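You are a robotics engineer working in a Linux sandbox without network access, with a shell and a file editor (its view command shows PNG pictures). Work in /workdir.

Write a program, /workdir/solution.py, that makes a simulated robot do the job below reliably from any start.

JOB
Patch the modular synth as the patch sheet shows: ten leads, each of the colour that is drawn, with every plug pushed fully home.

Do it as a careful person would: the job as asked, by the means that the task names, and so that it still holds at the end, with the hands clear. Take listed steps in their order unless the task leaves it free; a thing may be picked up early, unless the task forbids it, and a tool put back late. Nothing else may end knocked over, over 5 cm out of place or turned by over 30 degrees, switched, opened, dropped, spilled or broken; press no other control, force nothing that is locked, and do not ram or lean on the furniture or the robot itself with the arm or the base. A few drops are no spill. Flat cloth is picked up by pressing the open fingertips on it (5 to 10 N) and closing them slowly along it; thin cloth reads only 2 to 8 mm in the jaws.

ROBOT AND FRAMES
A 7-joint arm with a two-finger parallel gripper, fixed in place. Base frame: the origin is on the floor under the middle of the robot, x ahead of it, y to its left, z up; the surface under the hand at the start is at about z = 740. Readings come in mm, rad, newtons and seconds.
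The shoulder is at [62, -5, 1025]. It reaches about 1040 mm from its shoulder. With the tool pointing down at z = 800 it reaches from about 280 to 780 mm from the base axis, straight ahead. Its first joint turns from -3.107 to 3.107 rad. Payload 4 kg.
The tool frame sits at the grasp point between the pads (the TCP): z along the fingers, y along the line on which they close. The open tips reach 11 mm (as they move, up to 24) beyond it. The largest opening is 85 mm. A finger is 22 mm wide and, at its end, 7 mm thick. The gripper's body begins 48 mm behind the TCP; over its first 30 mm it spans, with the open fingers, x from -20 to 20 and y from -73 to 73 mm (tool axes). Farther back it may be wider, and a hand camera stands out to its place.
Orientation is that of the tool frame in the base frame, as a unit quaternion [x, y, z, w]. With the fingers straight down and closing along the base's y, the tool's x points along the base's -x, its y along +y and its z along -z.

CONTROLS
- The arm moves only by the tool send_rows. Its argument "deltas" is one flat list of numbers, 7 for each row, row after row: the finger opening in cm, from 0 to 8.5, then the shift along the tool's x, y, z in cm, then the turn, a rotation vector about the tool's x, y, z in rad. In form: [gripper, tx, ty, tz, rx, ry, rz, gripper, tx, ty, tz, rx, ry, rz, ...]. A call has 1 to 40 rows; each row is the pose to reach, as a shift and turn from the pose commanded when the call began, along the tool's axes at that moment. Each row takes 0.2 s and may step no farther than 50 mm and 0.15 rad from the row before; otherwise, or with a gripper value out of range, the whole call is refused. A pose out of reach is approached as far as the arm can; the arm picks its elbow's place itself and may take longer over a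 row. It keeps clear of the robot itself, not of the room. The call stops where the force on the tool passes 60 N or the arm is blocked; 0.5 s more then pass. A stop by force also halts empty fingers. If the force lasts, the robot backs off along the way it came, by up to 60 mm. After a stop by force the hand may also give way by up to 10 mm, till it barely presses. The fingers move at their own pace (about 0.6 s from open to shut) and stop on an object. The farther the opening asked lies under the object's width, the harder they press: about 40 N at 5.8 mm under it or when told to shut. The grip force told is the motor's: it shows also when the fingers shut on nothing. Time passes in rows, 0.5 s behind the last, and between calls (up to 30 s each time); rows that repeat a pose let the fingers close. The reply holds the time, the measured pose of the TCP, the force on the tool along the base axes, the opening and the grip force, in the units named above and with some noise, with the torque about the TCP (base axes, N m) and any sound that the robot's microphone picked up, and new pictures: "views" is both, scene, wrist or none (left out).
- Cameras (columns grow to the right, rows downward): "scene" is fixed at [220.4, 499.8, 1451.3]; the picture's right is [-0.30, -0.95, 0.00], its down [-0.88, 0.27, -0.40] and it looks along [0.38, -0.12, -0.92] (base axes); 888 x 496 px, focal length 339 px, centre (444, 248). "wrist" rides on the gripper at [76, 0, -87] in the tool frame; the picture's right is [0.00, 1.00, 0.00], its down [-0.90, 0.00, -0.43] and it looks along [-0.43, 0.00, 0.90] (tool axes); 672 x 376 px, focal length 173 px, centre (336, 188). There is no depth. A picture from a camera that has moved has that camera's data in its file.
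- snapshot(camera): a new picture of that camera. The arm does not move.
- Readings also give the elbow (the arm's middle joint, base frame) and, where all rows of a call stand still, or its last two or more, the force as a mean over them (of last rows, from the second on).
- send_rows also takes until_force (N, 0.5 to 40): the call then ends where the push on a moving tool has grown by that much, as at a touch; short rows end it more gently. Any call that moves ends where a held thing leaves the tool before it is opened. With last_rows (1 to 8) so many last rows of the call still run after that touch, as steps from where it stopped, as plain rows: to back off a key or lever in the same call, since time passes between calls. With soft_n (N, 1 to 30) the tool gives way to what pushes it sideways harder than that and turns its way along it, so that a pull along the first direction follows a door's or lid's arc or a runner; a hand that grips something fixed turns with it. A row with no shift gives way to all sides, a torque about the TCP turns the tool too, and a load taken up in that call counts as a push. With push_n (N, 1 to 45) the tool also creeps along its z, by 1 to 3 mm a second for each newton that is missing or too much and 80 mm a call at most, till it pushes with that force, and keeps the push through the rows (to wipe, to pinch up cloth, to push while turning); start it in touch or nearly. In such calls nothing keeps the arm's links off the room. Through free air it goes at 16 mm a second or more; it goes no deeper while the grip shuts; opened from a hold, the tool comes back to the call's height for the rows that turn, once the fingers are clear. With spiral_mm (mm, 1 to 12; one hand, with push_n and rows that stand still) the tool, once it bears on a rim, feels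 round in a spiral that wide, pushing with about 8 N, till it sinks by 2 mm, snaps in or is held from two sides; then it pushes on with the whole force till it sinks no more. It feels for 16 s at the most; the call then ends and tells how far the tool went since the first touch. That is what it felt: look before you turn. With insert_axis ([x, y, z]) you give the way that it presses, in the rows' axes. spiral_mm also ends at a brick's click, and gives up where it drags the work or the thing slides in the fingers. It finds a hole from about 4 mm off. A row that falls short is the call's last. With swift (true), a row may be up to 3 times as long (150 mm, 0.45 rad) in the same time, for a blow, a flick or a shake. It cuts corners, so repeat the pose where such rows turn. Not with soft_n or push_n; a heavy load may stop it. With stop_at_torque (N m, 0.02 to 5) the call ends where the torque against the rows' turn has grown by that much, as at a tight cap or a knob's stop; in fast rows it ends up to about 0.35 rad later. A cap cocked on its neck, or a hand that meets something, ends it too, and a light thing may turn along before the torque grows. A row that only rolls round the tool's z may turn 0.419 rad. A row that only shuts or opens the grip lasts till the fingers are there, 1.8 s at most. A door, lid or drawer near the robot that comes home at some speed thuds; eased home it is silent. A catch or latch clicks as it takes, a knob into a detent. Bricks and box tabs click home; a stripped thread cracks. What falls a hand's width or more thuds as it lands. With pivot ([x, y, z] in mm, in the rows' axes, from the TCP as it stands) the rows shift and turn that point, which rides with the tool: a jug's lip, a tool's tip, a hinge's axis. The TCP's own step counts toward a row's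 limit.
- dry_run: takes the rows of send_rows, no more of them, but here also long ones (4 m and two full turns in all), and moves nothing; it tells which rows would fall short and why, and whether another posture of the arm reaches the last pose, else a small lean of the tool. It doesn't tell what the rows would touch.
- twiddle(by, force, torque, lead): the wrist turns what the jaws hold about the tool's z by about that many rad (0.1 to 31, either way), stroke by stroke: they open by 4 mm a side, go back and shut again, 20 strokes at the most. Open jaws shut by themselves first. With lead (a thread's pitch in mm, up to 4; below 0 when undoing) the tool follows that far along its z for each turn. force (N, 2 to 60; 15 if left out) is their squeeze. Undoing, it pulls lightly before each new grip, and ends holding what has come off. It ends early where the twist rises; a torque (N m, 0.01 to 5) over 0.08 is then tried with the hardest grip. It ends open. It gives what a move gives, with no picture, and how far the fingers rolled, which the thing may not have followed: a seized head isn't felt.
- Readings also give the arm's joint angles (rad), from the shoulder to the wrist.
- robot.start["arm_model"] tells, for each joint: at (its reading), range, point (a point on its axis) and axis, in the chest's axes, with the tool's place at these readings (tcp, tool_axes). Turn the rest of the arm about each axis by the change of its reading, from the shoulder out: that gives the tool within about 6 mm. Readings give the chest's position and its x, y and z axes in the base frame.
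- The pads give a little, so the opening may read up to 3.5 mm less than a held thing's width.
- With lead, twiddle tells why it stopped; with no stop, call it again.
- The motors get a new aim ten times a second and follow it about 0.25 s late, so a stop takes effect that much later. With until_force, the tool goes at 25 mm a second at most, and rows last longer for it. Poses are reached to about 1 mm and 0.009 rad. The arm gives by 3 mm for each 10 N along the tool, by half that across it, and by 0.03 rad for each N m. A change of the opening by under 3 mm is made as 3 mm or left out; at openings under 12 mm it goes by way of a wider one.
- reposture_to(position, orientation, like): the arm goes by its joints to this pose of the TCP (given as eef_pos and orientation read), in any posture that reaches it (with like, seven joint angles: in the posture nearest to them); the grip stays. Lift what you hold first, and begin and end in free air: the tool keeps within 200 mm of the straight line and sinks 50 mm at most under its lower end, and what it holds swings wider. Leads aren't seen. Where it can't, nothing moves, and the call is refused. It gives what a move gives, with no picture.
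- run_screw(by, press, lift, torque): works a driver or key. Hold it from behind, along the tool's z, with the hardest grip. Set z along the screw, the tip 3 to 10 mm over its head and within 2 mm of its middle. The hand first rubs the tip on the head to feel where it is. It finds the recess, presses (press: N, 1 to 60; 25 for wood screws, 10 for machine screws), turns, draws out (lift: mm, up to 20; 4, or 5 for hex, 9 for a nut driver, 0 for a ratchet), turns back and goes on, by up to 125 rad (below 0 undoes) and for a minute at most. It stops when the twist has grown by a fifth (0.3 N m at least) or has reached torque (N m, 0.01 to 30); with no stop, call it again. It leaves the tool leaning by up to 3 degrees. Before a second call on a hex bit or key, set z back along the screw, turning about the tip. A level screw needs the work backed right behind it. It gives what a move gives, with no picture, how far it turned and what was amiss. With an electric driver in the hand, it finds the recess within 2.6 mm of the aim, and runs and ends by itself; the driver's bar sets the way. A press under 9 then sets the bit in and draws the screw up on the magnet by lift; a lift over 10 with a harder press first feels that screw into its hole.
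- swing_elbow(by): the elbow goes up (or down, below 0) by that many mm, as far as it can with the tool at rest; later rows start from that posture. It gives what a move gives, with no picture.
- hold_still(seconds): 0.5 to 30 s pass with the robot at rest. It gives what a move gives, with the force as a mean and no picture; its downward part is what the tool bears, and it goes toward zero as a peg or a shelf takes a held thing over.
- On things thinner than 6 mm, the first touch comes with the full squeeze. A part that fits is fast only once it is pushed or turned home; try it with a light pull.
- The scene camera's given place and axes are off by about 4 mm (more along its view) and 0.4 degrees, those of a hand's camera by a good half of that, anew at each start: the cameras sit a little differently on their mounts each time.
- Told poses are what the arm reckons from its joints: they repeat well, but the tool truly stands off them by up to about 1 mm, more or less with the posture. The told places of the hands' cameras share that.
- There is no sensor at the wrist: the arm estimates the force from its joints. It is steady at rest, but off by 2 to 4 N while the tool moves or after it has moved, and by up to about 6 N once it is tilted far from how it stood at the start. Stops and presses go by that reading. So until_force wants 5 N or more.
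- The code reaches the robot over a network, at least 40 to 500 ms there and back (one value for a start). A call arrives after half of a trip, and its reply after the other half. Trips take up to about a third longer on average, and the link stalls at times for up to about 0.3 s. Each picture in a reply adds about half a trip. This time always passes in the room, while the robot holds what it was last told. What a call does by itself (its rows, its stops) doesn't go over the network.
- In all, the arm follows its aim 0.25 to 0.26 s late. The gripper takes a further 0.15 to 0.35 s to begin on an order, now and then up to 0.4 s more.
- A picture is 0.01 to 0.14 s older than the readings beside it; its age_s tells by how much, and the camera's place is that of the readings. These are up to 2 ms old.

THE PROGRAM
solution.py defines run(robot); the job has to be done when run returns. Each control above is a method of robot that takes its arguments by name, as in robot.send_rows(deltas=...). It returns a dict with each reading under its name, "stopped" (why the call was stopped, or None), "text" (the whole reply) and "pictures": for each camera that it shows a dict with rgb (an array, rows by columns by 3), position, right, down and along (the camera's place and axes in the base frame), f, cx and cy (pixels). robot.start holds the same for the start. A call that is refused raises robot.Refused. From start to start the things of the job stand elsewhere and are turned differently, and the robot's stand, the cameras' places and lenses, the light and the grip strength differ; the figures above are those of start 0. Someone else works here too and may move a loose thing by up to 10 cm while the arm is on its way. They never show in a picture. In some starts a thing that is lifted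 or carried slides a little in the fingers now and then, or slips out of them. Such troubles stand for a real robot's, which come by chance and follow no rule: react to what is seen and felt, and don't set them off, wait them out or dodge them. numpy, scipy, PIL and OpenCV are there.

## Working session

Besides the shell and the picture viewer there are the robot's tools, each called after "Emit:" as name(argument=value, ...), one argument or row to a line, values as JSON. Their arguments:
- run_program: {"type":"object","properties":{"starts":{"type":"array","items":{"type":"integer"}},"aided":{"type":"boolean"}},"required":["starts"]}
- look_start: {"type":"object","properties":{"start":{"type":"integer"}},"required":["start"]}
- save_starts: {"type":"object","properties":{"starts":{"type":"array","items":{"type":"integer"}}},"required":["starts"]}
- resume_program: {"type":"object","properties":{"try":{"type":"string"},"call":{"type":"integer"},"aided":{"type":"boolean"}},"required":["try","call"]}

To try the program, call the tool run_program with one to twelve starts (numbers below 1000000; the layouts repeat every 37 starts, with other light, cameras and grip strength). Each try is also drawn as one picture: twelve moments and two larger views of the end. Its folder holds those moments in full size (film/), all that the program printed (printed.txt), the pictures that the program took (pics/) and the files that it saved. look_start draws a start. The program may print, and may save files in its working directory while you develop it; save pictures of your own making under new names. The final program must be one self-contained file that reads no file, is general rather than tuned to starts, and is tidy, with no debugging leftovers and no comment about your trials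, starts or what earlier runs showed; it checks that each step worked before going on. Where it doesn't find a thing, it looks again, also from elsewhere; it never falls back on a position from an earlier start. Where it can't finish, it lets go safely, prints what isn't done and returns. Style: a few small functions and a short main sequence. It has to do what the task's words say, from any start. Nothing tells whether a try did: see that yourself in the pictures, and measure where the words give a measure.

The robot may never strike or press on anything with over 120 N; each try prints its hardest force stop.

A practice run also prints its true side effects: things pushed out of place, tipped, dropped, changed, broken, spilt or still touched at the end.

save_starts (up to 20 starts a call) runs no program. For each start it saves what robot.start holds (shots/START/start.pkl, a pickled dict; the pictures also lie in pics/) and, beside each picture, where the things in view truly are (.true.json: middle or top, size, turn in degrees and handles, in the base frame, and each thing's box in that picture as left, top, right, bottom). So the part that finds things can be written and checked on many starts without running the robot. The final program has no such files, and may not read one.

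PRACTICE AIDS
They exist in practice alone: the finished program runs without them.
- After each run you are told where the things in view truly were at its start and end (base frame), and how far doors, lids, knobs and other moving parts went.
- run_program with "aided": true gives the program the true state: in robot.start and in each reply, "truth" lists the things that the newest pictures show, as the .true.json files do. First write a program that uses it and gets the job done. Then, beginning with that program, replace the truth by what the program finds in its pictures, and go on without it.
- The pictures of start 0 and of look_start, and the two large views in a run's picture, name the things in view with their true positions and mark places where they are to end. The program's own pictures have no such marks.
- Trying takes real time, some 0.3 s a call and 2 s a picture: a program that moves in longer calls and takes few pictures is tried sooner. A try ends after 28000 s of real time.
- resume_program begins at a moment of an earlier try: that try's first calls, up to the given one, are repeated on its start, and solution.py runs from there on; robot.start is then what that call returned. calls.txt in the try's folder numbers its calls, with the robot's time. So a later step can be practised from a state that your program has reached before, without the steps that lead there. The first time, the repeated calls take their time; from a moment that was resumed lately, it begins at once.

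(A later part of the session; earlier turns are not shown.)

```bash
cd /workdir && cat src/40_synth.py src/50_plugs.py src/55_cords.py src/57_sheet.py
```

```text
# ---------------------------------------------------------------- finding the synth

def tones(rgb):
    """Brightness and two colour differences, as logarithms."""
    r, g, b = np.moveaxis(np.log(np.asarray(rgb, np.float32) + 12), -1, 0)
    return np.stack([0.12 * (r + g + b), r - g, b - g], -1)


def panel_pattern():
    """Points on the synth's front and the tones that they show, without their mean."""
    spots = [(60 * m - 150 + a, up, MODULE_TINTS[m]) for m in range(6) for a in (-20, 0, 20) for up in (-12, 24, 50)]
    spots += [(a, up, (45, 48, 42)) for a in range(-150, 151, 30) for up in (-30, 113)]
    spots += [(a, up, (115, 75, 45)) for a in (-186, 186) for up in (0, 40, 80)]
    across, up, colours = zip(*spots)
    pattern = tones(colours) - tones(colours).mean(0)
    return on_panel(across, up), pattern / np.linalg.norm(pattern)


def spot_synth(views):
    """The work frame, to a few mm, at which the panel's pattern best fits the views, or None."""
    points, pattern = panel_pattern()
    images = [cv2.GaussianBlur(tones(view.settle(np.eye(4), np.eye(4)).rgb), (0, 0), 1.2) for view in views]

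    def best_at(places, yaw):
        spread, score = apply(upright(0, 0, TABLE_Z, yaw), points) + np.pad(places, ((0, 0), (0, 1)))[:, None], 0
        for view, image in zip(views, images):
            seen = view.sample(image, spread)
            seen -= seen.mean(1, keepdims=True)
            score = score + np.maximum((seen * pattern).sum((1, 2)) / (np.linalg.norm(seen, axis=(1, 2)) + 0.2), 0) ** 2
        return score.max(), *places[score.argmax()], yaw

    grid = np.mgrid[-200:900:16, -800:900:16].reshape(2, -1).T
    grid = grid[np.hypot(*grid.T) < 900]
    rough = sorted(best_at(grid[grid @ [np.cos(yaw), np.sin(yaw)] > 350], yaw) for yaw in deg(np.arange(-90, 91, 5)))
    near = np.mgrid[-14:15:2, -14:15:2].reshape(2, -1).T
    score, x, y, yaw = max(best_at(near + (x, y), yaw + turn) for _, x, y, yaw in rough[-4:] for turn in deg(np.arange(-4, 5)))
    return upright(x, y, TABLE_Z, yaw) if score > 0.4 else None


def align_jacks(views, jacks):
    """The small shift and turn of the work frame that lays the jack rows on dark spots."""
    shifts = np.mgrid[-28:28.1:1.5, -16:16.1:1.5, 0:1].reshape(3, -1).T
    greys = [np.log(view.rgb.astype(np.float32).mean(2) + 12) for view in views]
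    spots = [np.clip(cv2.GaussianBlur(grey, (0, 0), 5) - cv2.GaussianBlur(grey, (0, 0), 1.5), 0, 0.5) for grey in greys]
    tried = []
    for yaw in deg(np.arange(-5, 5.1, 0.5)):
        points = apply(upright(0, 0, 0, yaw), [jack_at(jack) for jack in jacks]) + shifts[:, None]
        score = sum(np.sqrt(view.sample(image, points)).sum(1) for view, image in zip(views, spots))
        tried.append((score.max(), *shifts[score.argmax()], yaw))
    return upright(*max(tried)[1:])


def jack_marks(view, jacks, reach):
    """(jack, pixel) for the empty jacks that the view shows within reach of where they should be."""
    grid = np.arange(-reach - 7, reach + 7.01, 0.25)
    across, up = np.meshgrid(grid, grid)
    radius = np.hypot(*np.mgrid[-6:6.01:0.25, -6:6.01:0.25])
    hole, rim = ((radius < 2.2) / np.sum(radius < 2.2), (radius > 5) * (radius < 6) / np.sum((radius > 5) * (radius < 6)))
    grey, marks = view.rgb.astype(np.float32).mean(2), []
    for jack in jacks:
        patch = view.sample(grey, jack_at(jack) + across[..., None] * ACROSS + up[..., None] * SLOPE)
        contrast = cv2.filter2D(patch, -1, rim - hole) * (np.hypot(across, up) <= reach)
        i, j = np.unravel_index(contrast.argmax(), patch.shape)
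        spot = patch[i - 24:i + 25, j - 24:j + 25]
        if contrast[i, j] <= 0 or spot.shape != radius.shape:
            continue
        around, darkest = spot[rim > 0], spot[hole > 0].min()
        if around.min() < 0.78 * around.mean() or darkest > 0.8 * around.mean() or around.mean() < 0.6 * np.percentile(grey, 90):
            continue
        weight = np.maximum(darkest + 0.4 * (around.mean() - darkest) - spot, 0) * (radius < 4)
        a, b = ((weight * g[i - 24:i + 25, j - 24:j + 25]).sum() / weight.sum() for g in (across, up))
        marks.append((jack, view.pixels(jack_at(jack) + a * ACROSS + b * SLOPE)))
    return marks


def fit_synth(views, jacks, start, mount, slack):
    """The work frame and the hand camera's mount that fit the empty jacks seen, or None."""
    def frames(x):
        return start @ upright(*x[:4]), mount @ rigid(Rotation.from_rotvec(x[7:]).as_matrix(), x[4:7])

    def misses(x):
        off = [view.settle(*frames(x)).pixels(points) - pixels for view, points, pixels in seen]
        return np.r_[np.concatenate(off).ravel(), np.r_[x[2] / 0.7, x[4:7] / 2, x[7:] / 0.004] / slack]

    x = np.zeros(10)
    for reach in (6.0, 3.0, 1.5):
        found = [(view, jack_marks(view.settle(*frames(x)), jacks, reach)) for view in views]
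        seen = [(view, np.array([jack_at(j) for j, _ in marks]), np.array([p for _, p in marks])) for view, marks in found if marks]
        if sum(len(points) for _, points, _ in seen) < 6:
            return None
        fit = least_squares(misses, x, loss="soft_l1", f_scale=0.3)
        x = fit.x
    log("fit", x.round(3)[:4 if slack < 1 else 10] * ([1, 1, 1, 165] if slack < 1 else 1), len(fit.fun) // 2 - 3, np.median(np.abs(fit.fun[:-7])).round(2))  #DEV
    return frames(x) if np.median(np.abs(fit.fun[:-7])) < 0.5 else None


# ---------------------------------------------------------------- finding plugs

def paint(view, colour):
    """How much each pixel looks like the colour of a lead, from 0 to about 1."""
    if colour not in view.paints:
        rgb = cv2.GaussianBlur(view.rgb.astype(np.float32), (0, 0), 0.6) / view.grey.astype(np.float32)
        level = rgb.mean(2)
        chroma = (rgb - level[..., None]) / (level[..., None] + 0.15)
        strength = np.linalg.norm(chroma, axis=2)
        if colour == "white":
            ground = cv2.medianBlur(np.clip(level * 90, 1, 255).astype(np.uint8), 35) / np.float32(90)
            amount = np.clip((level / np.maximum(ground, 0.6) - 1.02) / 0.22, 0, 1) * np.clip(2.5 - strength / 0.08, 0, 1)
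        else:
            hue = np.array(LEAD_TINTS[colour], np.float32) - np.mean(LEAD_TINTS[colour])
            hue = hue / (np.mean(LEAD_TINTS[colour]) + 0.15)
            along = chroma @ unit(hue)
            aside = np.sqrt(np.maximum(strength ** 2 - along ** 2, 0))
            glare = 1 + np.clip((np.median(view.rgb, 2) - 235) / 20, 0, 1)
            amount = np.clip((along - 4 * np.maximum(aside - 0.04 - 0.16 * along, 0)) * glare / np.linalg.norm(hue), 0, 1.1)
        view.paints[colour] = amount.astype(np.float32)
    return view.paints[colour]


def outline():
    """Points just in and just outside a plug's outline, as factors of five vectors, and their weights."""
    edges = [(u, r, 0, 0, 1) for u, r in PROFILE] + [(HALF_BODY, r, np.sqrt(30 - r * r), 1, 0) for r in (2.8, 3.4, 4.0)]
    points = np.array([(1, u, side * (r + out * gap * across), bulge, out * gap * ahead, -out)
                       for u, r, bulge, ahead, across in edges
                       for side in (-1, 1) for gap in (0.8, 1.9, 3.0) for out in (-1, 1) if r - gap * across > 0], np.float32)
    return points[:, :5].T.copy(), 2 * points[:, 5] / len(points)


def likeness(view, colour, middles, axes, shape=outline()):
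    """How well plugs with these middles and axes fit the view: about 0.7 at best."""
    middles, axes = (middles - view.place[:3, 3]) @ view.place[:3, :3], axes @ view.place[:3, :3]
    sight = unit(middles)
    facing = (axes * sight).sum(1, keepdims=True)
    ahead = unit(axes - facing * sight)
    vectors = np.stack([middles, axes, np.cross(ahead, sight), np.abs(facing) * ahead, ahead]).T.astype(np.float32)
    x, y, z = vectors @ shape[0]
    scale = np.float32(view.f) / np.maximum(z, 1)
    seen = cv2.remap(paint(view, colour), x * scale + np.float32(view.centre[0]), y * scale + np.float32(view.centre[1]), cv2.INTER_LINEAR)
    return seen @ shape[1]


def heading(yaw, pitch=0.0):
    return np.stack([np.cos(yaw) * np.cos(pitch), np.sin(yaw) * np.cos(pitch), -np.sin(pitch) + 0 * yaw], -1)


def resting_height(pitch):
    dip = np.sin(pitch)
    return np.maximum(PLUG_RADIUS * np.cos(pitch) + HALF_BODY * np.abs(dip), 1.7 + TIP * dip)


def climb(score, crowd, spread, rounds=14):
    """The best of a crowd of guesses after some rounds of ever smaller changes, and its score."""
    rng = np.random.default_rng(0)
    for k in range(rounds):
        best = crowd[np.argsort(-score(crowd))[:max(4, 24 - 3 * k)]]
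        children = best[rng.integers(len(best), size=200)] + rng.normal(size=(200, len(spread))) * spread * 0.8 ** k
        crowd = np.vstack([best, best.mean(0), children])
    scores = score(crowd)
    return crowd[scores.argmax()], scores.max()


def fit_plug(views, colour, seed, eye):
    """The plug near the sight line from eye to seed: (x, y, z, yaw, pitch, how well it fits)."""
    def score(plugs):
        lift = plugs[:, 2] - resting_height(plugs[:, 4])
        fits = np.sort([likeness(view, colour, plugs[:, :3], heading(*plugs[:, 3:].T)) for view in views], 0)
        fit = np.average(fits, 0, [0.25 if len(views) > 2 else 1] + [1] * (len(views) - 1))
        return fit - 0.002 * np.sqrt(np.abs(lift) + 1) - 0.02 * np.maximum(-1 - lift, 0) - 0.04 * plugs[:, 4] ** 2

    rng, n = np.random.default_rng(1), 900
    rise = 45 * rng.random(n) ** 4 * (len(views) > 1)
    places = seed + np.outer(rise, (eye - seed) / (eye - seed)[2]) + rng.normal(size=(n, 3)) * (2.5, 2.5, 0)
    crowd = np.column_stack([places, rng.uniform(-np.pi, np.pi, n), rng.normal(size=n) * rise / 60])
    found = climb(score, crowd, np.array([2, 2, 1.5, 0.15, 0.12]), 8)[0]
    flipped = np.r_[found[:3] - 4 * heading(*found[3:]), found[3] + np.pi, -found[4]]
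    return max((np.hstack(climb(score, plug[None], np.array([2, 2, 1.5, 0.1, 0.12]))) for plug in (found, flipped)), key=lambda plug: plug[5])


def on_synth(points, margin=0.0):
    return (np.abs(points[..., 1]) < 192 + margin) & (points[..., 0] > -21 - margin)


def blobs(view, colour):
    """Places just over the table at which the view shows something shaped like a plug."""
    grid = np.moveaxis(np.mgrid[-330:200:2, -660:440:2, 6:7][..., 0], 0, -1).astype(float)
    image = view.sample(paint(view, colour), grid)
    blob = cv2.GaussianBlur(image, (0, 0), 2) - cv2.GaussianBlur(image, (0, 0), 8)
    peaks = (blob == cv2.dilate(blob, np.ones((7, 7)))) & (blob > 0.17) & ~on_synth(grid)
    nudges = np.mgrid[-2:3:2, -2:3:2, 0:1, 0:2 * np.pi:np.pi / 12].reshape(4, -1).T
    return [place for place in grid[peaks] if view.shows(place)
            and likeness(view, colour, place + nudges[:, :3], heading(nudges[:, 3])).max() > 0.33]


def find_plugs(views, colour, near=None, within=np.inf):
    """The loose plugs of one colour that the views agree on, best fit first."""
    found = []
    for view in views:
        for seed in blobs(view, colour):
            known = any(np.linalg.norm(view.pixels(plug[:3]) - view.pixels(seed)) < 6 for plug in found)
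            if known or near is not None and np.linalg.norm(seed - near[:3]) > within:
                continue
            witnesses = sorted((other for other in views if other.shows(seed)), key=lambda other: np.linalg.norm(other.place[:3, 3] - seed))
            plug = fit_plug(witnesses[:4], colour, seed, view.place[:3, 3])
            if plug[5] > 0.3 and not on_synth(plug[:3]):
                found.append(plug)
    plugs = []
    for plug in sorted(found, key=lambda plug: -plug[5]):
        if all(np.linalg.norm(plug[:3] - other[:3]) > 10 for other in plugs):
            plugs.append(plug)
    return plugs


def strands(view, colour):
    """The thin lines of a colour in the view, and where the fingers do not hide them."""
    if (colour, "thin") not in view.paints:
        thin = cv2.GaussianBlur(cv2.morphologyEx(paint(view, colour), cv2.MORPH_TOPHAT, np.ones((19, 19))), (0, 0), 1.0)
        free = view.past_fingers(np.dstack(np.indices(thin.shape)[::-1]))
        view.paints[colour, "thin"] = np.dstack([np.sqrt(np.clip(thin, 0, 0.7)), free]).astype(np.float32)
    return view.paints[colour, "thin"]


def trace_cord(views, colour, start, length):
    """Points along the cord that begins with two given ones: the smooth line that the views best agree on."""
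    rng = np.random.default_rng(0)
    paths, scores = start[None], np.zeros(1)
    for _ in range(length // 6):
        parents = rng.integers(len(paths), size=3000)
        before = unit(paths[parents, -1] - paths[parents, -2])
        after = unit(before + 0.22 * rng.normal(size=before.shape))
        points = paths[parents, -1] + 6 * after
        seen, free = np.moveaxis([view.sample(strands(view, colour), points) for view in views], -1, 0)
        weights = free / [np.linalg.norm(points - view.place[:3, 3], axis=1) for view in views]
        agreement = ((weights * seen).sum(0) / (weights.sum(0) + 0.002)) ** 2
        gains = scores[parents] + agreement - 0.5 * (1 - (before * after).sum(1)) - (points[:, 2] < 0)
        order = np.argsort(-gains)
        distinct = np.unique(np.round(points[order] / 1.5) @ (1, 1e3, 1e6), return_index=True)[1]
        best = order[np.sort(distinct)[:200]]
        paths, scores = np.concatenate([paths[parents[best]], points[best, None]], 1), gains[best]
    return paths[0]


def plug_of(views, colour, cord, plugs):
    """Of the loose plugs, the one on the cord that leaves a jack (as a list), and none that is joined to another of them."""
    gaps = {}
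    for k, plug in enumerate(plugs):
        if np.linalg.norm(plug[:3] - cord[1]) < LEAD_LENGTH + 15:
            back = obstacles(trace_cord(views, colour, plug[:3] - np.outer((14, 20), heading(*plug[3:5])), LEAD_LENGTH)[-15:])
            gap = min(np.linalg.norm(plug[:3] - cord[-1]), back.query(cord[1])[0])
            if gap < 30 or all(back.query(other[:3])[0] > 25 for other in plugs if other is not plug):
                gaps[k] = gap
    return [plugs[min(gaps, key=gaps.get)]] if gaps else []


def emptiness(views, jack, colour):
    """Above zero if the views show the jack's hole rather than a plug of this colour in it; one at most."""
    body = jack_at(jack, np.arange(4, 21, 4))
    witnesses = [view for view in views if view.shows(body[2], 10)]
    signs = [len(jack_marks(view, [jack], 1.5)) - view.sample(paint(view, colour), body).mean() for view in witnesses]
    return np.mean(signs or [0])


def stretches(cord):
    """Fairly level places on the last part of a cord, in the form of plugs that fit by zero."""
    ways = unit(cord[2:] - cord[:-2])
    places = np.column_stack([cord[1:-1], np.arctan2(ways[:, 1], ways[:, 0]), -np.arcsin(ways[:, 2]), np.zeros(len(ways))])
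    return [place for place in places[-20:-7:2] if abs(place[4]) < deg(50)]


def refit_stretch(views, colour, stretch):
    """A stretch of cord, corrected by closer views."""
    def score(places):
        points = places[:, None, :3] + heading(*places[:, 3:].T)[:, None] * np.arange(-12, 13, 4)[:, None]
        seen = np.mean([view.sample(strands(view, colour), points)[..., 0] for view in views], (0, 2))
        return seen - 0.0005 * ((places - stretch[:5]) ** 2).sum(1)

    place, fit = climb(score, stretch[None, :5], np.array([4, 4, 4, 0.15, 0.15]))
    log("stretch", stretch, place, round(fit, 2))  #DEV
    if fit < 0.3:
        raise Trouble("the cord is not where it was")
    return np.r_[place, 0]
# ---------------------------------------------------------------- reading the patch sheet

def on_sheet(places, columns, down):
    """Points of the drawing, so far below its row of knobs, for places (x, y, yaw) of that row's middle."""
    back, left, up = (np.multiply.outer(columns - 5.5, DRAWN_PITCH * ACROSS) - np.multiply.outer(down, SHEET_SLOPE)).T
    x, y, yaw = np.moveaxis(places, -1, 0)[..., None]
    cos, sin = np.cos(yaw), np.sin(yaw)
    return np.stack(np.broadcast_arrays(x + back * cos - left * sin, y + back * sin + left * cos, SHEET_KNOBS[2] + up), -1)


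def find_sheet(views):
    """The sheet's place at which twelve dark discs lie where the knobs are drawn, with the modules' tints between them."""
    columns, tints = np.arange(12), tones(MODULE_TINTS)[:, 1:]
    images = [cv2.GaussianBlur(tones(view.rgb), (0, 0), 4) for view in views]

    def score(places):
        total = 0
        for view, image in zip(views, images):
            discs, gaps = (view.sample(image, on_sheet(places, columns + shift, 0)) for shift in (0, 0.5))
            hues = gaps[:, ::2, 1:] - gaps[:, ::2, 1:].mean(1, keepdims=True)
            total = total + np.clip(gaps - discs, 0, 0.5)[:, :-1, 0].mean(1) + (hues * (tints - tints.mean(0))).sum((1, 2))
        return total

    places = np.mgrid[-50:51:4, -60:61:3, -0.14:0.141:0.02].reshape(3, -1).T + (*SHEET_KNOBS[:2], 0)
    return climb(score, places, np.array([2, 2, 0.01]))[0]


def read_sheet(views, place):
    """The leads drawn, each as (colour, lower column, upper column); None if they are not all made out."""
    def tones_at(columns, down):
        return np.median([tones(view.sample(view.rgb, on_sheet(place, columns, down))) for view in views], 0)

    def drawn(lower, upper):
        start, end = np.array([lower * DRAWN_PITCH, DRAWN_ROWS[0]]), np.array([upper * DRAWN_PITCH, DRAWN_ROWS[1]])
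        points, aside = np.linspace(start, end, 40)[5:-5], 4.5 * unit(end - start)[::-1] * (1, -1)
        left, line, right = (tones_at(across / DRAWN_PITCH, down) for side in (-1, 0, 1) for across, down in [(points + side * aside).T])
        return np.linalg.norm(np.median(2 * line - left - right, 0) * (3, 1, 1)) ** 0.5

    paper = np.median(tones_at(np.linspace(0, 11, 40), PAPER_ROW), 0) - tones(PAPER)
    dots = np.array([tones_at(np.arange(12), down) for down in DRAWN_ROWS]) - paper
    inks = np.linalg.norm((dots[:, :, None] - tones([*INKS.values(), BARE_JACK])) * (2, 1, 1), axis=3).argmin(2)
    log("sheet", place, inks.ravel()); read_sheet.dbg = dots, drawn  #DEV
    patch = []
    for k, colour in enumerate(INKS):
        lowers, uppers = (np.flatnonzero(row == k).tolist() for row in inks)
        if len(lowers) != len(uppers) or len(lowers) > 5:
            return None
        uppers = max(itertools.permutations(uppers), key=lambda order: sum(map(drawn, lowers, order)))
        patch += [(colour, lower, upper) for lower, upper in zip(lowers, uppers)]
    return sorted(patch, key=lambda lead: lead[1]) if len(patch) == LEADS else None
```

```bash
cd /workdir && cat src/60_plan.py src/70_moves.py
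```

```text
# ---------------------------------------------------------------- planning

def room_gap(arm, points):
    """How far points are from the table, the synth with its knobs, the sheet and the walls."""
    x, y, z = np.moveaxis(points, -1, 0)
    up, out = (points - JACK_Z * UP) @ SLOPE, (points - JACK_Z * UP) @ NORMAL
    knobs = np.linalg.norm(np.maximum([out - 16, np.abs(up - 76) - 9, np.abs(y) - 175], 0), axis=0)
    back, left = ((points - (*arm.sheet[:2], 0)) @ heading(arm.sheet[2] + turn) for turn in (0, np.pi / 2))
    sheet = np.max([0.5 * (z - SHEET_KNOBS[2]) - 0.866 * back - 8, -135 - back, np.abs(left) - 218, z - 370], 0)
    return np.min([z, synth_gap(points), knobs, sheet, 375 - y, 320 - x], 0)


def cramp(arm, poses):
    """How near the poses bring the arm to folding up, to its full stretch or to a straight wrist, where it swings about."""
    frames = matrix(np.atleast_2d(poses))
    span = frames[:, :3, 3] - WRIST * frames[:, :3, 2] - arm.shoulder
    reach, left = np.linalg.norm(span, axis=1, keepdims=True), unit(np.cross(UP, span))
    along = (UPPER_ARM ** 2 - FOREARM ** 2 + reach ** 2) / (2 * reach)
    forearm = unit(span - along * unit(span) - np.sqrt(np.maximum(UPPER_ARM ** 2 - along ** 2, 0)) * np.cross(unit(span), left))
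    back, aside = ((frames[:, :3, 2] * way).sum(1) for way in (np.cross(left, forearm), left))
    return max(370 - reach.min(), 0) ** 2 / 550 + max(reach.max() - 715, 0) / 2 + max(0.5 - np.hypot(np.maximum(back, 0), aside).min(), 0) ** 2 / 0.005


def is_free(arm, poses):
    """Whether at all these poses the hand is clear of the room and the plugs in jacks, and the arm not too cramped."""
    balls, radii = carried(poses, HAND_BALLS[:, :3]), HAND_BALLS[:, 3]
    return (np.all(room_gap(arm, balls) > radii) and cramp(arm, poses) < 9
            and np.all(arm.plugs.query(balls, distance_upper_bound=70)[0] > radii + PLUG_RADIUS))


def brushing(arm, poses):
    """How deep the hand would reach into cords in the air; the fingers, which can hook them, count most."""
    return (np.maximum(10 - arm.cord_gaps(poses), 0) * np.where(HAND_BALLS[:, 2] > -40, 1, 0.12)).sum()


def strains(arm, paths):
    """For each path, how awkward the postures along it would be; infinite where the arm fails or meets the room."""
    paths = [[arm.pose, *between([arm.pose, *path], 45.0, 0.16)] for path in paths]
    q, to_work, total = np.tile(arm.q, (len(paths), 1)), np.linalg.inv(arm.work), 0
    for step in range(max(map(len, paths))):
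        q, joints, miss = arm.joints.towards(q, arm.work @ matrix(np.array([path[min(step, len(path) - 1)] for path in paths])))
        shoulder, elbow, wrist = apply(to_work, joints[:, [1, 3, 5]]).transpose(1, 0, 2)
        strain = 3 * np.maximum(elbow_aside(shoulder, elbow, wrist) - 70, 0) + 400 * np.maximum(np.abs(q[:, [4, 6]]) - (1.7, 2.8), 0).sum(1)
        clear = room_gap(arm, np.linspace(elbow, wrist, 4)).min(0) > 60
        total = total + np.where((miss < 10) & (clear | (step < 2)), strain, np.inf) / 30
    return total + strain


def rank(arm, paths, tether=None):
    """(cost, path) for the few best of the paths that are clear, by length, cords brushed and postures.

    A tether is (x, y, z, length): where the held lead's other end is fixed, and how far the hand may go from there.
    """
    priced, here = {}, arm.pose
    for path in paths:
        poses = np.array([here, *between([here, *path], 20.0, 0.2)])
        slack = tether is None or np.linalg.norm(poses[:, :3] - tether[:3], axis=1).max() < max(tether[3] + 10, np.linalg.norm(here[:3] - tether[:3]) + 5)
        if slack and is_free(arm, poses[min(2, len(poses) - 1):]):
            length = np.linalg.norm(np.diff(poses, axis=0) * (1, 1, 1, 100, 100, 100), axis=1).sum()
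            priced[round(length + 8 * brushing(arm, poses) + 300 * cramp(arm, poses))] = path
    costs = [cost for cost in sorted(priced) if cost < min(priced) + 500][:40]
    totals = costs + strains(arm, [priced[cost] for cost in costs]) if costs else []
    return [(totals[k], priced[costs[k]]) for k in np.argsort(totals)[:3] if totals[k] < np.inf]


def routes(arm, *ends, heights=(70, 130, 170, HIGH, 260), fronts=(np.inf, -175), tether=None):
    """The best ways out to one of the fronts (x), up, across and down to the ends."""
    def gate(pose, top, style, front):
        turn = np.r_[pose[3], pose[4:] * style] if style is not None else np.r_[arm.bearing(pose), 0, abs(pose[5])]
        x = min(pose[0], front)
        return [np.r_[x, pose[1:3], turn]] * int(x < pose[0]) + [np.r_[x, pose[1], max(top, pose[2] - 40), turn]]

    choices = itertools.product(heights, (1, 0.5, 0, None), fronts, fronts)
    ways = [gate(arm.pose, top, style, out) + gate(ends[0], top, style, back)[::-1] for top, style, out, back in choices]
    ways += [[]] * (np.inf in fronts)
    return rank(arm, [way + list(ends) for way in ways], tether) if is_free(arm, ends) else []


def first_in_reach(arm, ranked):
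    return next((path for _, path in ranked if arm.reaches(path)), None)


def best_option(arm, options, **limits):
    """Of options (cost, thing, ends), the thing and the way to its ends that are cheapest together, or None."""
    best, bounds = (np.inf, None), [cost + cramp(arm, ends) + 1 for cost, _, ends in options]
    for k in np.argsort(bounds)[:40]:
        cost, thing, ends = options[k]
        if bounds[k] < best[0]:
            ranked = [(total, path) for total, path in routes(arm, *ends, **limits)[:2] if cost + total / 300 < best[0]]
            path = first_in_reach(arm, ranked)
            best = (cost + ranked[0][0] / 300, (thing, path)) if path else best
    return best[1]


def turned_round(plug):
    return np.r_[plug[:3], plug[3] + np.pi, -plug[4], plug[5:]]


def clutter(views, points):
    """How surely leads lie at each of the points, from 0 to 1; far more on the synth."""
    seen = [np.where(view.past_fingers(view.pixels(points)), np.max([view.sample(paint(view, colour), points) for colour in LEAD_TINTS], 0), 1)
            for view in views]
    return np.clip(np.min(seen, 0) * 2.5 - 0.5, 0, 1) + 9 * (synth_gap(points) < 1)


def grasp_pose(plug, yaw, tilt, back=0.0):
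    """The hand pose that takes a plug by the back half of its body, or so much farther back, as deep as the table allows."""
    pose = np.array([0, 0, 0, yaw, 0, tilt])
    turn, lean = matrix(pose)[:3, :3], np.clip((tilt + plug[4]) / deg(35), 0, 1)
    depth = 18 + abs(back) / 8 if plug[5] else 12
    pose = shifted(pose, plug[:3] - (6.5 * lean + back) * heading(*plug[3:5]) - turn @ (-5 * lean, 0, depth))
    return shifted(pose, max(0.5 - apply(matrix(pose), FINGERTIPS)[:, 2].min(), 0) * UP)


def hover(grasp):
    """The pose from which a grasp is looked at and entered."""
    return shifted(grasp, 14 * UP - 55 * matrix(grasp)[:3, 2])


def orbit(pose, plug, angle):
    """The pose swung round the level line through a plug."""
    turn = Rotation.from_rotvec(angle * heading(pose[3])).as_matrix()
    return pose_of(rigid(turn, plug[:3] - turn @ plug[:3]) @ matrix(pose), pose[3])


def crowding(views, grasp, opening):
    """How much of other things lies where the fingers would come down or close."""
    grid = np.mgrid[-12:11:3, 8.5:opening / 2 + 7.6:1.5, 0:1].reshape(3, -1).T
    x, y, z = apply(matrix(grasp), (-4, 0, 20))
    return clutter(views, apply(upright(x, y, max(z, 6), grasp[3]), np.vstack([grid, grid * (1, -1, 1)]))).sum() / 12


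def way_in(arm, grasp, tether):
    """How much a grasp's entry brushes cords, and the entry: from above, or under them from the plug's tip if a tether allows."""
    raised = shifted(grasp, 14 * UP)
    above, front = ([start, raised, grasp] for start in (hover(grasp), shifted(raised, 75 * heading(grasp[3]))))
    entries = [(brushing(arm, between([above[0], *above], 20.0)), above)]
    if tether is not None and entries[0][0] > 16 and np.linalg.norm(front[0][:3] - tether[:3]) < tether[3] and is_free(arm, front):
        entries.append((8 + brushing(arm, between([front[0], *front], 20.0)) / 3, front))
    return min(entries, key=lambda entry: entry[0])


def grasps(arm, plug, views, urge, tether):
    """(cost, (plug, opening), way in) for the grasps on a plug or a stretch of cord that are clear.

    The urge is how much is given for a grasp that will do for a jack: slanted and on the plug's body.
    """
    bearing, askew = arm.bearing(plug), [(skew, 27 * bool(plug[5])) for skew in range(-40, 41, 20)]
    holds = askew + [(skew, 0) for skew in range(-30, 31, 10) if plug[5]]
    failures = sum(np.linalg.norm(place - plug[:3]) < 20 for place in arm.shunned)
    straight = tether is not None and unit(plug[:2] - tether[:2]) @ heading(plug[3])[:2] > 0.92
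    for backwards, slant, (skew, tail) in itertools.product((False, True), SLANTS, holds):
        taken, thin = turned_round(plug) if backwards else plug, tail or not plug[5]
        yaw = bearing + wrap(taken[3] + deg(skew) - bearing)
        grasp = grasp_pose(taken, yaw, deg(slant) - taken[4] * (not backwards), -tail if backwards else tail)
        if abs(yaw - bearing) < deg(150) and is_free(arm, [hover(grasp), grasp]):
            fits = urge and slant >= LEAST_SLANT and not (backwards or thin)
            cost = (48 - slant) / 12 if fits else urge + abs(slant - 12) / 24 + backwards + tail / 9 + 6 * (not plug[5])
            crowd, opening = min((crowding(views, grasp, opening) + 0.15 * (opening != OPEN), opening)
                                 for opening in (NARROW, OPEN, WIDE) if opening > (10 if thin else 15) + 0.4 * abs(skew))
            brush, way = way_in(arm, grasp, tether if fits and straight else None)
            cost += (skew / (20 if thin else 10)) ** 2 + crowd * (3 + 2 * crowd) * (1 + failures) + brush / 4 + 3 * failures
            yield cost, (plug, opening), way


def plan_grasp(arm, plugs, views, urge, tether=None):
    """The best grasp within reach on one of the plugs: (plug, opening), and the way down.

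    Plugs on the left come first, and those that point away from the robot, whose leads will trail in front.
    """
    if not plugs:
        raise Trouble("no plug is seen")
    merits = np.array([plug[1] / 25 + 2 * np.cos(plug[3]) for plug in plugs])
    real = np.array([plug[5] > 0 for plug in plugs])
    handicaps = real * (merits.max(where=real, initial=-99) - merits)
    plan = best_option(arm, [(cost + handicap + (handicap / 4) ** 3, *rest) for plug, handicap in zip(plugs, handicaps)
                             for cost, *rest in grasps(arm, plug, views, urge, tether)])
    if not plan:
        raise Trouble("no way to take the lead")
    return plan


def tip_of(held):
    return held[0] + TIP * held[1]


def lined_up(held, twist):
    """A grip: the hand's rotation that points the held plug into the panel, twisted about it, and its tip in the tool frame."""
    turn = matrix(np.array([0, 0, 0, 0, 0, np.arctan2(held[1][2], held[1][0]) - np.pi / 4]))[:3, :3]
    return Rotation.from_rotvec(twist * NORMAL).as_matrix() @ turn, tip_of(held)


def grip_axes(grip):
    """For a lined-up plug: the way that the fingers close, the way up the panel across that, and the way in."""
    sideways = grip[0][:, 1]
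    return np.array([sideways, np.cross(NORMAL, sideways), -NORMAL])


def seat(grip, jack, out, aside=(0.0, 0.0)):
    """The hand pose that holds a lined-up plug over a jack, its tip this far out."""
    turn, tip = grip
    return pose_of(rigid(turn, jack_at(jack) + (*aside, -out) @ grip_axes(grip) - turn @ tip))


def lay_pose(arm, held, spot, raised=0.0):
    """The hand pose that lays the held plug at the spot (x, y, z, yaw, pitch), flat or with its tip raised by an angle."""
    middle, axis = held
    yaw = arm.bearing(spot) + wrap(spot[3] + np.pi * (axis[0] < 0) - arm.bearing(spot))
    pose = np.array([0, 0, 0, yaw, 0, np.arctan(axis[2] / axis[0]) + raised])
    pose = shifted(pose, spot[:3] + 20 * raised * UP - apply(matrix(pose), middle))
    return shifted(pose, max(0.5 - apply(matrix(pose), FINGERTIPS)[:, 2].min(), 0) * UP)


def retaking(arm, spot, turns):
    """How awkward it would be to take a plug for a jack at this spot, after one of these turns; infinite if it cannot be done."""
    poses = [pose for turn in turns for grasp in [grasp_pose(np.r_[spot, 1], spot[3] + turn, deg(48))] for pose in (grasp, hover(grasp))]
    return 1.5 * cramp(arm, poses) + brushing(arm, poses) / 8 if is_free(arm, poses) else np.inf


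def plan_laying(arm, views, tether, twins=()):
    """The way to a free spot at which the held plug can be laid down and then taken at a slant, even if its cord turns it back.

    The twins are the directions in which other plugs lie close by; it is not laid over them.
    """
    here, (ahead, left, _), options = apply(arm.hand, arm.held[0]), arm.hand[:3, :3] @ arm.held[1], []
    footprint = np.mgrid[-24:25:4, -16:17:4, 0:1].reshape(3, -1).T
    for x, y, yaw in itertools.product(range(-190, -60, 20), here[1] + np.arange(-200, 141, 20), deg(np.arange(-120, 106, 15))):
        spot = np.array([x, y, PLUG_RADIUS, yaw, 0])
        laid = lay_pose(arm, arm.held, spot)
        ends = [shifted(laid, 14 * UP), laid, hover(laid)]
        cost = np.linalg.norm(spot[:2] - here[:2]) / 80 + abs(laid[3] - arm.pose[3])
        cost += sum(max((spot[:2] - here[:2]) @ twin, 0) for twin in twins) / 12
        if tether is not None:
            away = spot[:3] - tether[:3]
            span = np.linalg.norm(away)
            cost += abs(wrap(yaw - np.arctan2(away[1], away[0]))) + abs(min(tether[3], RESTING_SPAN) - span) / 20 + 99 * (span > tether[3])
        if cost < 12 and abs(laid[3] - arm.bearing(spot)) < deg(135) and is_free(arm, ends):
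            cost += retaking(arm, spot, (0, np.clip(0.35 * wrap(np.arctan2(left, ahead) - yaw), -0.5, 0.5))) + brushing(arm, ends) / 4
            options.append((cost + 8 * clutter(views, apply(upright(x, y, 3, yaw), footprint)).mean(), spot, ends))
    plan = best_option(arm, options, heights=(50, 90, 130, 180), tether=tether)
    if not plan:
        raise Trouble("no place to lay the plug down")
    return plan[1][:-1]


def plan_ferry(arm, held, lane):
    """The way that lifts a lead clear of the table and lays it out along a lane, or None."""
    def aloft(x, y, reach):
        place = np.array([x, y, 365.0])
        tilt = np.arcsin(np.clip((np.linalg.norm((place - arm.shoulder)[:2]) - reach) / WRIST, 0, 0.8))
        return np.r_[place, arm.bearing(place), 0, tilt]

    backwards = held[1][0] < 0
    for far, raised, turn in itertools.product((80, 50, 20, -10), (0, 0.3, 0.6), (0.8, 0.6, -0.8)):
        spot = np.array([far - 260 * backwards, lane, PLUG_RADIUS, np.pi * backwards, 0])
        spot[3] += arm.bearing(spot) + turn
        laid, paths = lay_pose(arm, held, spot, raised), []
        if backwards or retaking(arm, spot, (-0.15, 0.15)) < 6:
            for reach in (370, 440, 510):
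                across = [aloft(-165, y, reach) for y in np.linspace(arm.pose[1], lane, 4)]
                way = across[:4 - backwards] + [aloft(far, lane, reach)] * int(backwards) + [shifted(laid, 20 * UP), laid, hover(laid)]
                paths += [way, [np.r_[arm.pose[:2], 280, arm.pose[3:]], *way]]
        path = first_in_reach(arm, rank(arm, paths))
        if path:
            return path[:-1]


def plan_carry(arm, held, jack, tether):
    """How to line the plug up, and the way to just over a jack: low to the lower row, from above to the upper row.

    A lead whose other end is loose goes well in front of the synth, so that this end comes to lie in the open.
    One that has to cross its own cord does so high over its first plug, where the cord cannot wind round the fingers.
    """
    crosses = tether is not None and tether[1] < jack_at(jack)[1]
    crossing, options = [pose_deg(-40, tether[1] - 45, 210, -25, 28)] if crosses else [], []
    for twist in (0, 15, -15, 30, -30, 45, -45, 60):
        grip = lined_up(held, deg(twist))
        over = seat(grip, jack, 45 if jack[0] == LOWER else 25)
        for k, lead_in in enumerate([(-50, -35, 10), (-25, -10, 5)] if jack[0] == LOWER else [(-10, 0, 55), (-25, 0, 40), (-30, 0, 15)]):
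            ends = [*crossing, shifted(over, lead_in), over, seat(grip, jack, 6), seat(grip, jack, -12)]
            options += [(abs(twist) / 10 + k, grip, ends)] * bool(is_free(arm, ends))
    trailing = tether is None and arm.pose[1] < jack_at(jack)[1] - 150
    for fronts in [(-175,), (-145,)] * int(trailing) + [(np.inf, -175)]:
        plan = best_option(arm, options, heights=(80, 110, 150, 185), fronts=fronts, tether=tether)
        if plan:
            return plan[0][0], plan[1][:-2]
    raise Trouble("no way to the jack")

# ---------------------------------------------------------------- handling a plug

def travel(arm, pose, **options):
    """Goes to a pose by a way that is clear; None if there is none."""
    path = first_in_reach(arm, routes(arm, pose))
    return path and (arm.go(*path, **options) or path)


def look_from(arm, poses):
    """The views from those of the poses that the arm can get to."""
    return [view for view in (travel(arm, pose, look=True) for pose in poses) if view]


def straighten(arm):
    """Undoes a swung-out elbow or a wound-up arm, which would cramp the next moves."""
    arm.opening = OPEN
    arm.raise_elbow(60)
    if abs(arm.q[4]) > 2 or abs(arm.q[2]) > 1.2 or arm.q[5] < 0:
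        if travel(arm, pose_deg(*arm.shoulder[:2] + (480, 0), 300, 0, 35)):
            log("unwind", arm.q)  #DEV
            arm.unwind()
            log("unwound", arm.q)  #DEV


def first_sight(arm):
    """The work frame, roughly, from both cameras; the hand is swung about if they do not show the synth."""
    for turn in (0.0, 0.4, -0.8, 0.4):
        arm.go(pose_of(upright(0, 0, 0, turn) @ matrix(arm.pose), arm.pose[3]))
        work = spot_synth([View(arm.robot.snapshot(camera=camera)["pictures"][camera]) for camera in ("scene", "wrist")])
        if work is not None:
            return work
    raise Trouble("the synth is not seen")


def locate_synth(arm):
    """Sets the work frame, the camera's mount and the table's colour."""
    for _ in range(2):
        arm.work, arm.yaw = first_sight(arm), arm.q[6]
        arm.go(pose_deg(-130, 0, 260, 75), opening=OPEN)
        views = look_from(arm, [pose_deg(*pose) for pose in PANEL_LOOKOUTS])
        frames = fit_synth(views, JACKS, arm.work @ align_jacks(views, JACKS), arm.mount, 1.0)
        if frames:
            arm.work, arm.mount = frames
            table, view = np.mgrid[-200:-40:5, -200:200:5, 0:1].reshape(3, -1).T, views[len(views) // 2].settle(*frames)
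            arm.grey = np.median(view.sample(view.rgb, table), 0)
            return
    raise Trouble("the jacks were not found")


def read_patch(arm):
    """Looks at the patch sheet, notes where it stands and returns the leads that it shows."""
    for places in SHEET_LOOKOUTS:
        views = look_from(arm, [pose_deg(*place, 0, 34) for place in places])
        if views:
            arm.sheet = find_sheet(views)
            patch = read_sheet(views, arm.sheet)
            if patch:
                return patch
    raise Trouble("the patch sheet could not be read")


def check_hold(arm, colour):
    """Looks at the held plug and notes how it really sits in the fingers. Tells whether it is seen."""
    view, hand, aside = arm.go(look=True), arm.hand, np.array([0, 1, 0])
    middle, axis = arm.held[0] * (1, 0, 1), unit(arm.held[1] * (1, 0, 1))

    def moved(x):
        return middle + x[..., :1] * axis + x[..., 1:2] * aside, unit(axis + x[..., 2:] * aside)

    def score(x):
        middles, axes = moved(x)
        return likeness(view, colour, apply(hand, middles), axes @ hand[:3, :3].T) - 10 * x[:, 2] ** 2 - 0.0003 * x[:, 0] ** 2

    x, fit = climb(score, np.outer(np.arange(-22, 15), (1, 0, 0)), np.array([1.5, 0.8, 0.03]))
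    log("held", x, round(fit, 2), arm.width)  #DEV
    if fit > 0.35:
        arm.held = moved(x)
    return fit > 0.35


def fit_for_jack(arm):
    """Whether the plug is held by its body and at a slant, with its front standing out of the fingers."""
    middle, axis = arm.held
    return arm.width >= 10 and axis[0] > 0 and axis[2] > np.sin(deg(LEAST_SLANT)) and middle[2] < 30 and ((11, 0, 24) - middle) @ axis < HALF_BODY + 1


def close_on(arm, plug):
    """Shuts the fingers on a plug and notes its middle and axis in the tool frame."""
    arm.grip(0)
    if not 1.2 < arm.width < 12.2:
        raise Trouble(f"the fingers closed to {arm.width} mm, not on one plug")
    to_tool = np.linalg.inv(arm.hand)
    arm.held = apply(to_tool, plug[:3]) * (1, 0, 1), unit(to_tool[:3, :3] @ heading(*plug[3:5]) * (1, 0, 1))


def lower_to(arm, pose):
    """Comes down gently, and tells how far above the pose something under the hand has ended it."""
    arm.rows(between([arm.pose, pose], 2.5), until_force=6)
    log("lowered", bool(arm.reply["stopped"]), (arm.hand - matrix(pose))[:3, 3], arm.force)  #DEV
    return arm.hand[2, 3] - pose[2]


def look_closely(arm, colour, plug, path):
    """Goes along the path to just over a plug and finds it again in views from above and both sides."""
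    def harmless(pose):
        return (is_free(arm, pose) and cramp(arm, pose) < cramp(arm, path[-1]) + 3
                and brushing(arm, pose) < brushing(arm, path[-1]) + 4 and arm.reaches([pose]))

    views = [arm.go(*path, opening=OPEN, look=True)]
    for side in (1, -1):
        poses = (orbit(path[-1], plug, side * angle) for angle in (0.4, 0.22))
        views += [arm.go(pose, look=True) for pose in itertools.islice(filter(harmless, poses), 1)]
    arm.go(path[-1])
    if not plug[5]:
        return refit_stretch(views, colour, plug), views
    found = find_plugs(views, colour, plug, 30) + [fit_plug(views, colour, plug[:3], views[0].place[:3, 3])]
    found = [other for other in found if other[5] > min(0.42, 0.9 * plug[5])]
    log("close", plug, len(views), *found)  #DEV
    if not found:
        raise Trouble("the plug is not where it was")
    plug = min(found, key=lambda other: np.linalg.norm(other[:3] - plug[:3]))
    if plug[2] < resting_height(plug[4]) + 9 - 2 * len(views):
        plug[4] *= min(abs(plug[4]) / 0.2, 1)
        plug[2] = resting_height(plug[4])
    return plug, views


def take(arm, plug, views, urge, tether):
    """Takes a plug that has been seen from close by, and leaves by the way that the hand came."""
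    (_, opening), path = plan_grasp(arm, [plug], views, urge, tether)
    log("grasp", np.degrees([wrap(path[-1][3] - plug[3]), path[-1][5] + plug[4]]), round(brushing(arm, path[-3:])), round(10 * crowding(views, path[-1], opening)), "SLIDE" * int(path[-3][2] < path[-2][2] + 1))  #DEV
    arm.go(*path[:-1], opening=opening)
    try:
        if lower_to(arm, path[-1]) > 6:
            raise Trouble("something is under the fingers")
        close_on(arm, plug)
    except Trouble:
        arm.grip(opening)
        raise
    finally:
        arm.go(path[-2], path[-3])


def pick(arm, colour, plugs, views, urge=0, tether=None):
    """Takes the handiest of the plugs and returns it; a place where that fails is shunned afterwards."""
    (plug, _), path = plan_grasp(arm, plugs, views, min(urge, 8) if tether is not None else urge)
    try:
        plug, views = look_closely(arm, colour, plug, path[:-2])
        take(arm, plug, views, urge, tether)
    except Trouble:
        arm.shunned.append(plug[:3])
        raise
    return plug


def put_down(arm, path):
    """Lays the held plug on the table at the end of the path and backs off."""
    arm.go(*path[:-1], step=35)
    lower_to(arm, path[-1])
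    arm.grip(OPEN)
    arm.held = None
    arm.go(shifted(arm.pose, 14 * UP), shifted(arm.pose, 28 * UP - 30 * matrix(arm.pose)[:3, 2]))


def tip_offset(arm, grip, jack):
    """Where the held plug's tip is from the jack, along the grip's axes."""
    return grip_axes(grip) @ (apply(arm.hand, grip[1]) - jack_at(jack))


def feel_for_jack(arm, grip, jack):
    """Pokes straight at the panel, in a widening pattern, till the pin sinks in. Returns the aim."""
    pattern = [(1.45 * i, 1.7 * (j + i % 2 / 2) - 0.4) for i in range(-3, 4) for j in range(-5, 6)]
    blocked, touches = 0, []
    for aside in sorted(pattern, key=lambda p: np.hypot(1.4 * p[0], p[1] + 0.41))[:31]:
        drawn = shifted(arm.pose, max(tip_offset(arm, grip, jack)[2] + 3, 5 * bool(blocked), 0) * NORMAL)
        if arm.rows(between([arm.pose, drawn, seat(grip, jack, 4, aside)], 8.0), until_force=9):
            arm.recentre(1.2)
            arm.rows([seat(grip, jack, out, aside) for out in np.arange(2.6, -8.3, -1.2)], until_force=9)
        depth = tip_offset(arm, grip, jack)[2]
        log("poke", np.round(aside, 1), tip_offset(arm, grip, jack), round(arm.force @ NORMAL, 1), arm.reply["stopped"] is not None, arm.width)  #DEV
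        sunk = not arm.reply["stopped"] or touches and depth > touches[-1] + 2.5
        if arm.heard("snap") or sunk and depth > 3.3 and arm.width >= 9:
            return aside
        blocked += depth < -3
        touches += [depth] * int(depth >= -3)
        if arm.width < 9 or blocked > 3 or len(touches) > 3 and min(touches[-3:]) > touches[0] + 1.6:
            raise Trouble("the plug slipped or is held up")
    raise Trouble("the pin did not find the jack")


def push(arm, grip, jack, aside, force):
    """Pushes the plug in, unless it has snapped home already, eases off and opens the fingers a little."""
    before = tip_offset(arm, grip, jack)
    if not arm.heard("snap"):
        arm.rows([seat(grip, jack, -depth, aside) for depth in np.arange(before[2] + 1.5, 17 + 0.45 * force, 1.2)], until_force=force)
    log("push", tip_offset(arm, grip, jack), round(arm.force @ NORMAL, 1), arm.reply.get("heard"), arm.width)  #DEV
    across, up, depth = tip_offset(arm, grip, jack)
    if not arm.heard("snap") and (depth < 5 or np.hypot(across - before[0], up - before[1]) > 3.3):
        raise Trouble("the pin is not in the jack")
    arm.rows([seat(grip, jack, -depth, (across, up))])
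    arm.grip(17)
    arm.recentre(1.2)


def push_home(arm, grip, jack, aside):
    """Pushes the plug till it snaps home, with a fresh grip whenever it sticks."""
    for force in (18, 22, 28, 32, 32):
        push(arm, grip, jack, aside, force)
        if arm.heard("snap"):
            return
        grip, aside = (grip[0], grip[1] * (1, 0, 1)), (0, 0)
        arm.rows([seat(grip, jack, -9)])
        arm.grip(0)
        if arm.width < 9:
            break
    raise Trouble("the plug did not snap in")


def draw_off(arm):
    """Takes the open fingers off a plug in its jack, and warily up out of the cords' reach."""
    clear = shifted(arm.pose, 16 * NORMAL - 24 * matrix(arm.pose)[:3, 2])
    arm.held, arm.wary = None, True
    arm.go(clear, pose_deg(clear[0] - 20, clear[1], HIGH + 45, 0, 15))
    arm.wary = False


def wriggle(arm, roll, tilt):
    """Gives slack to a cord that has caught the empty hand, narrows and turns the hand, and draws it back."""
    slack = np.r_[arm.pose[:3] - 20 * UP, 0.7 * arm.pose[3] - 0.4, deg(roll), deg(tilt)]
    with contextlib.suppress(Trouble):
        if is_free(arm, slack):
            arm.go(slack, opening=10)
        arm.go(shifted(arm.pose, 30 * UP - 60 * matrix(arm.pose)[:3, 2]))
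```

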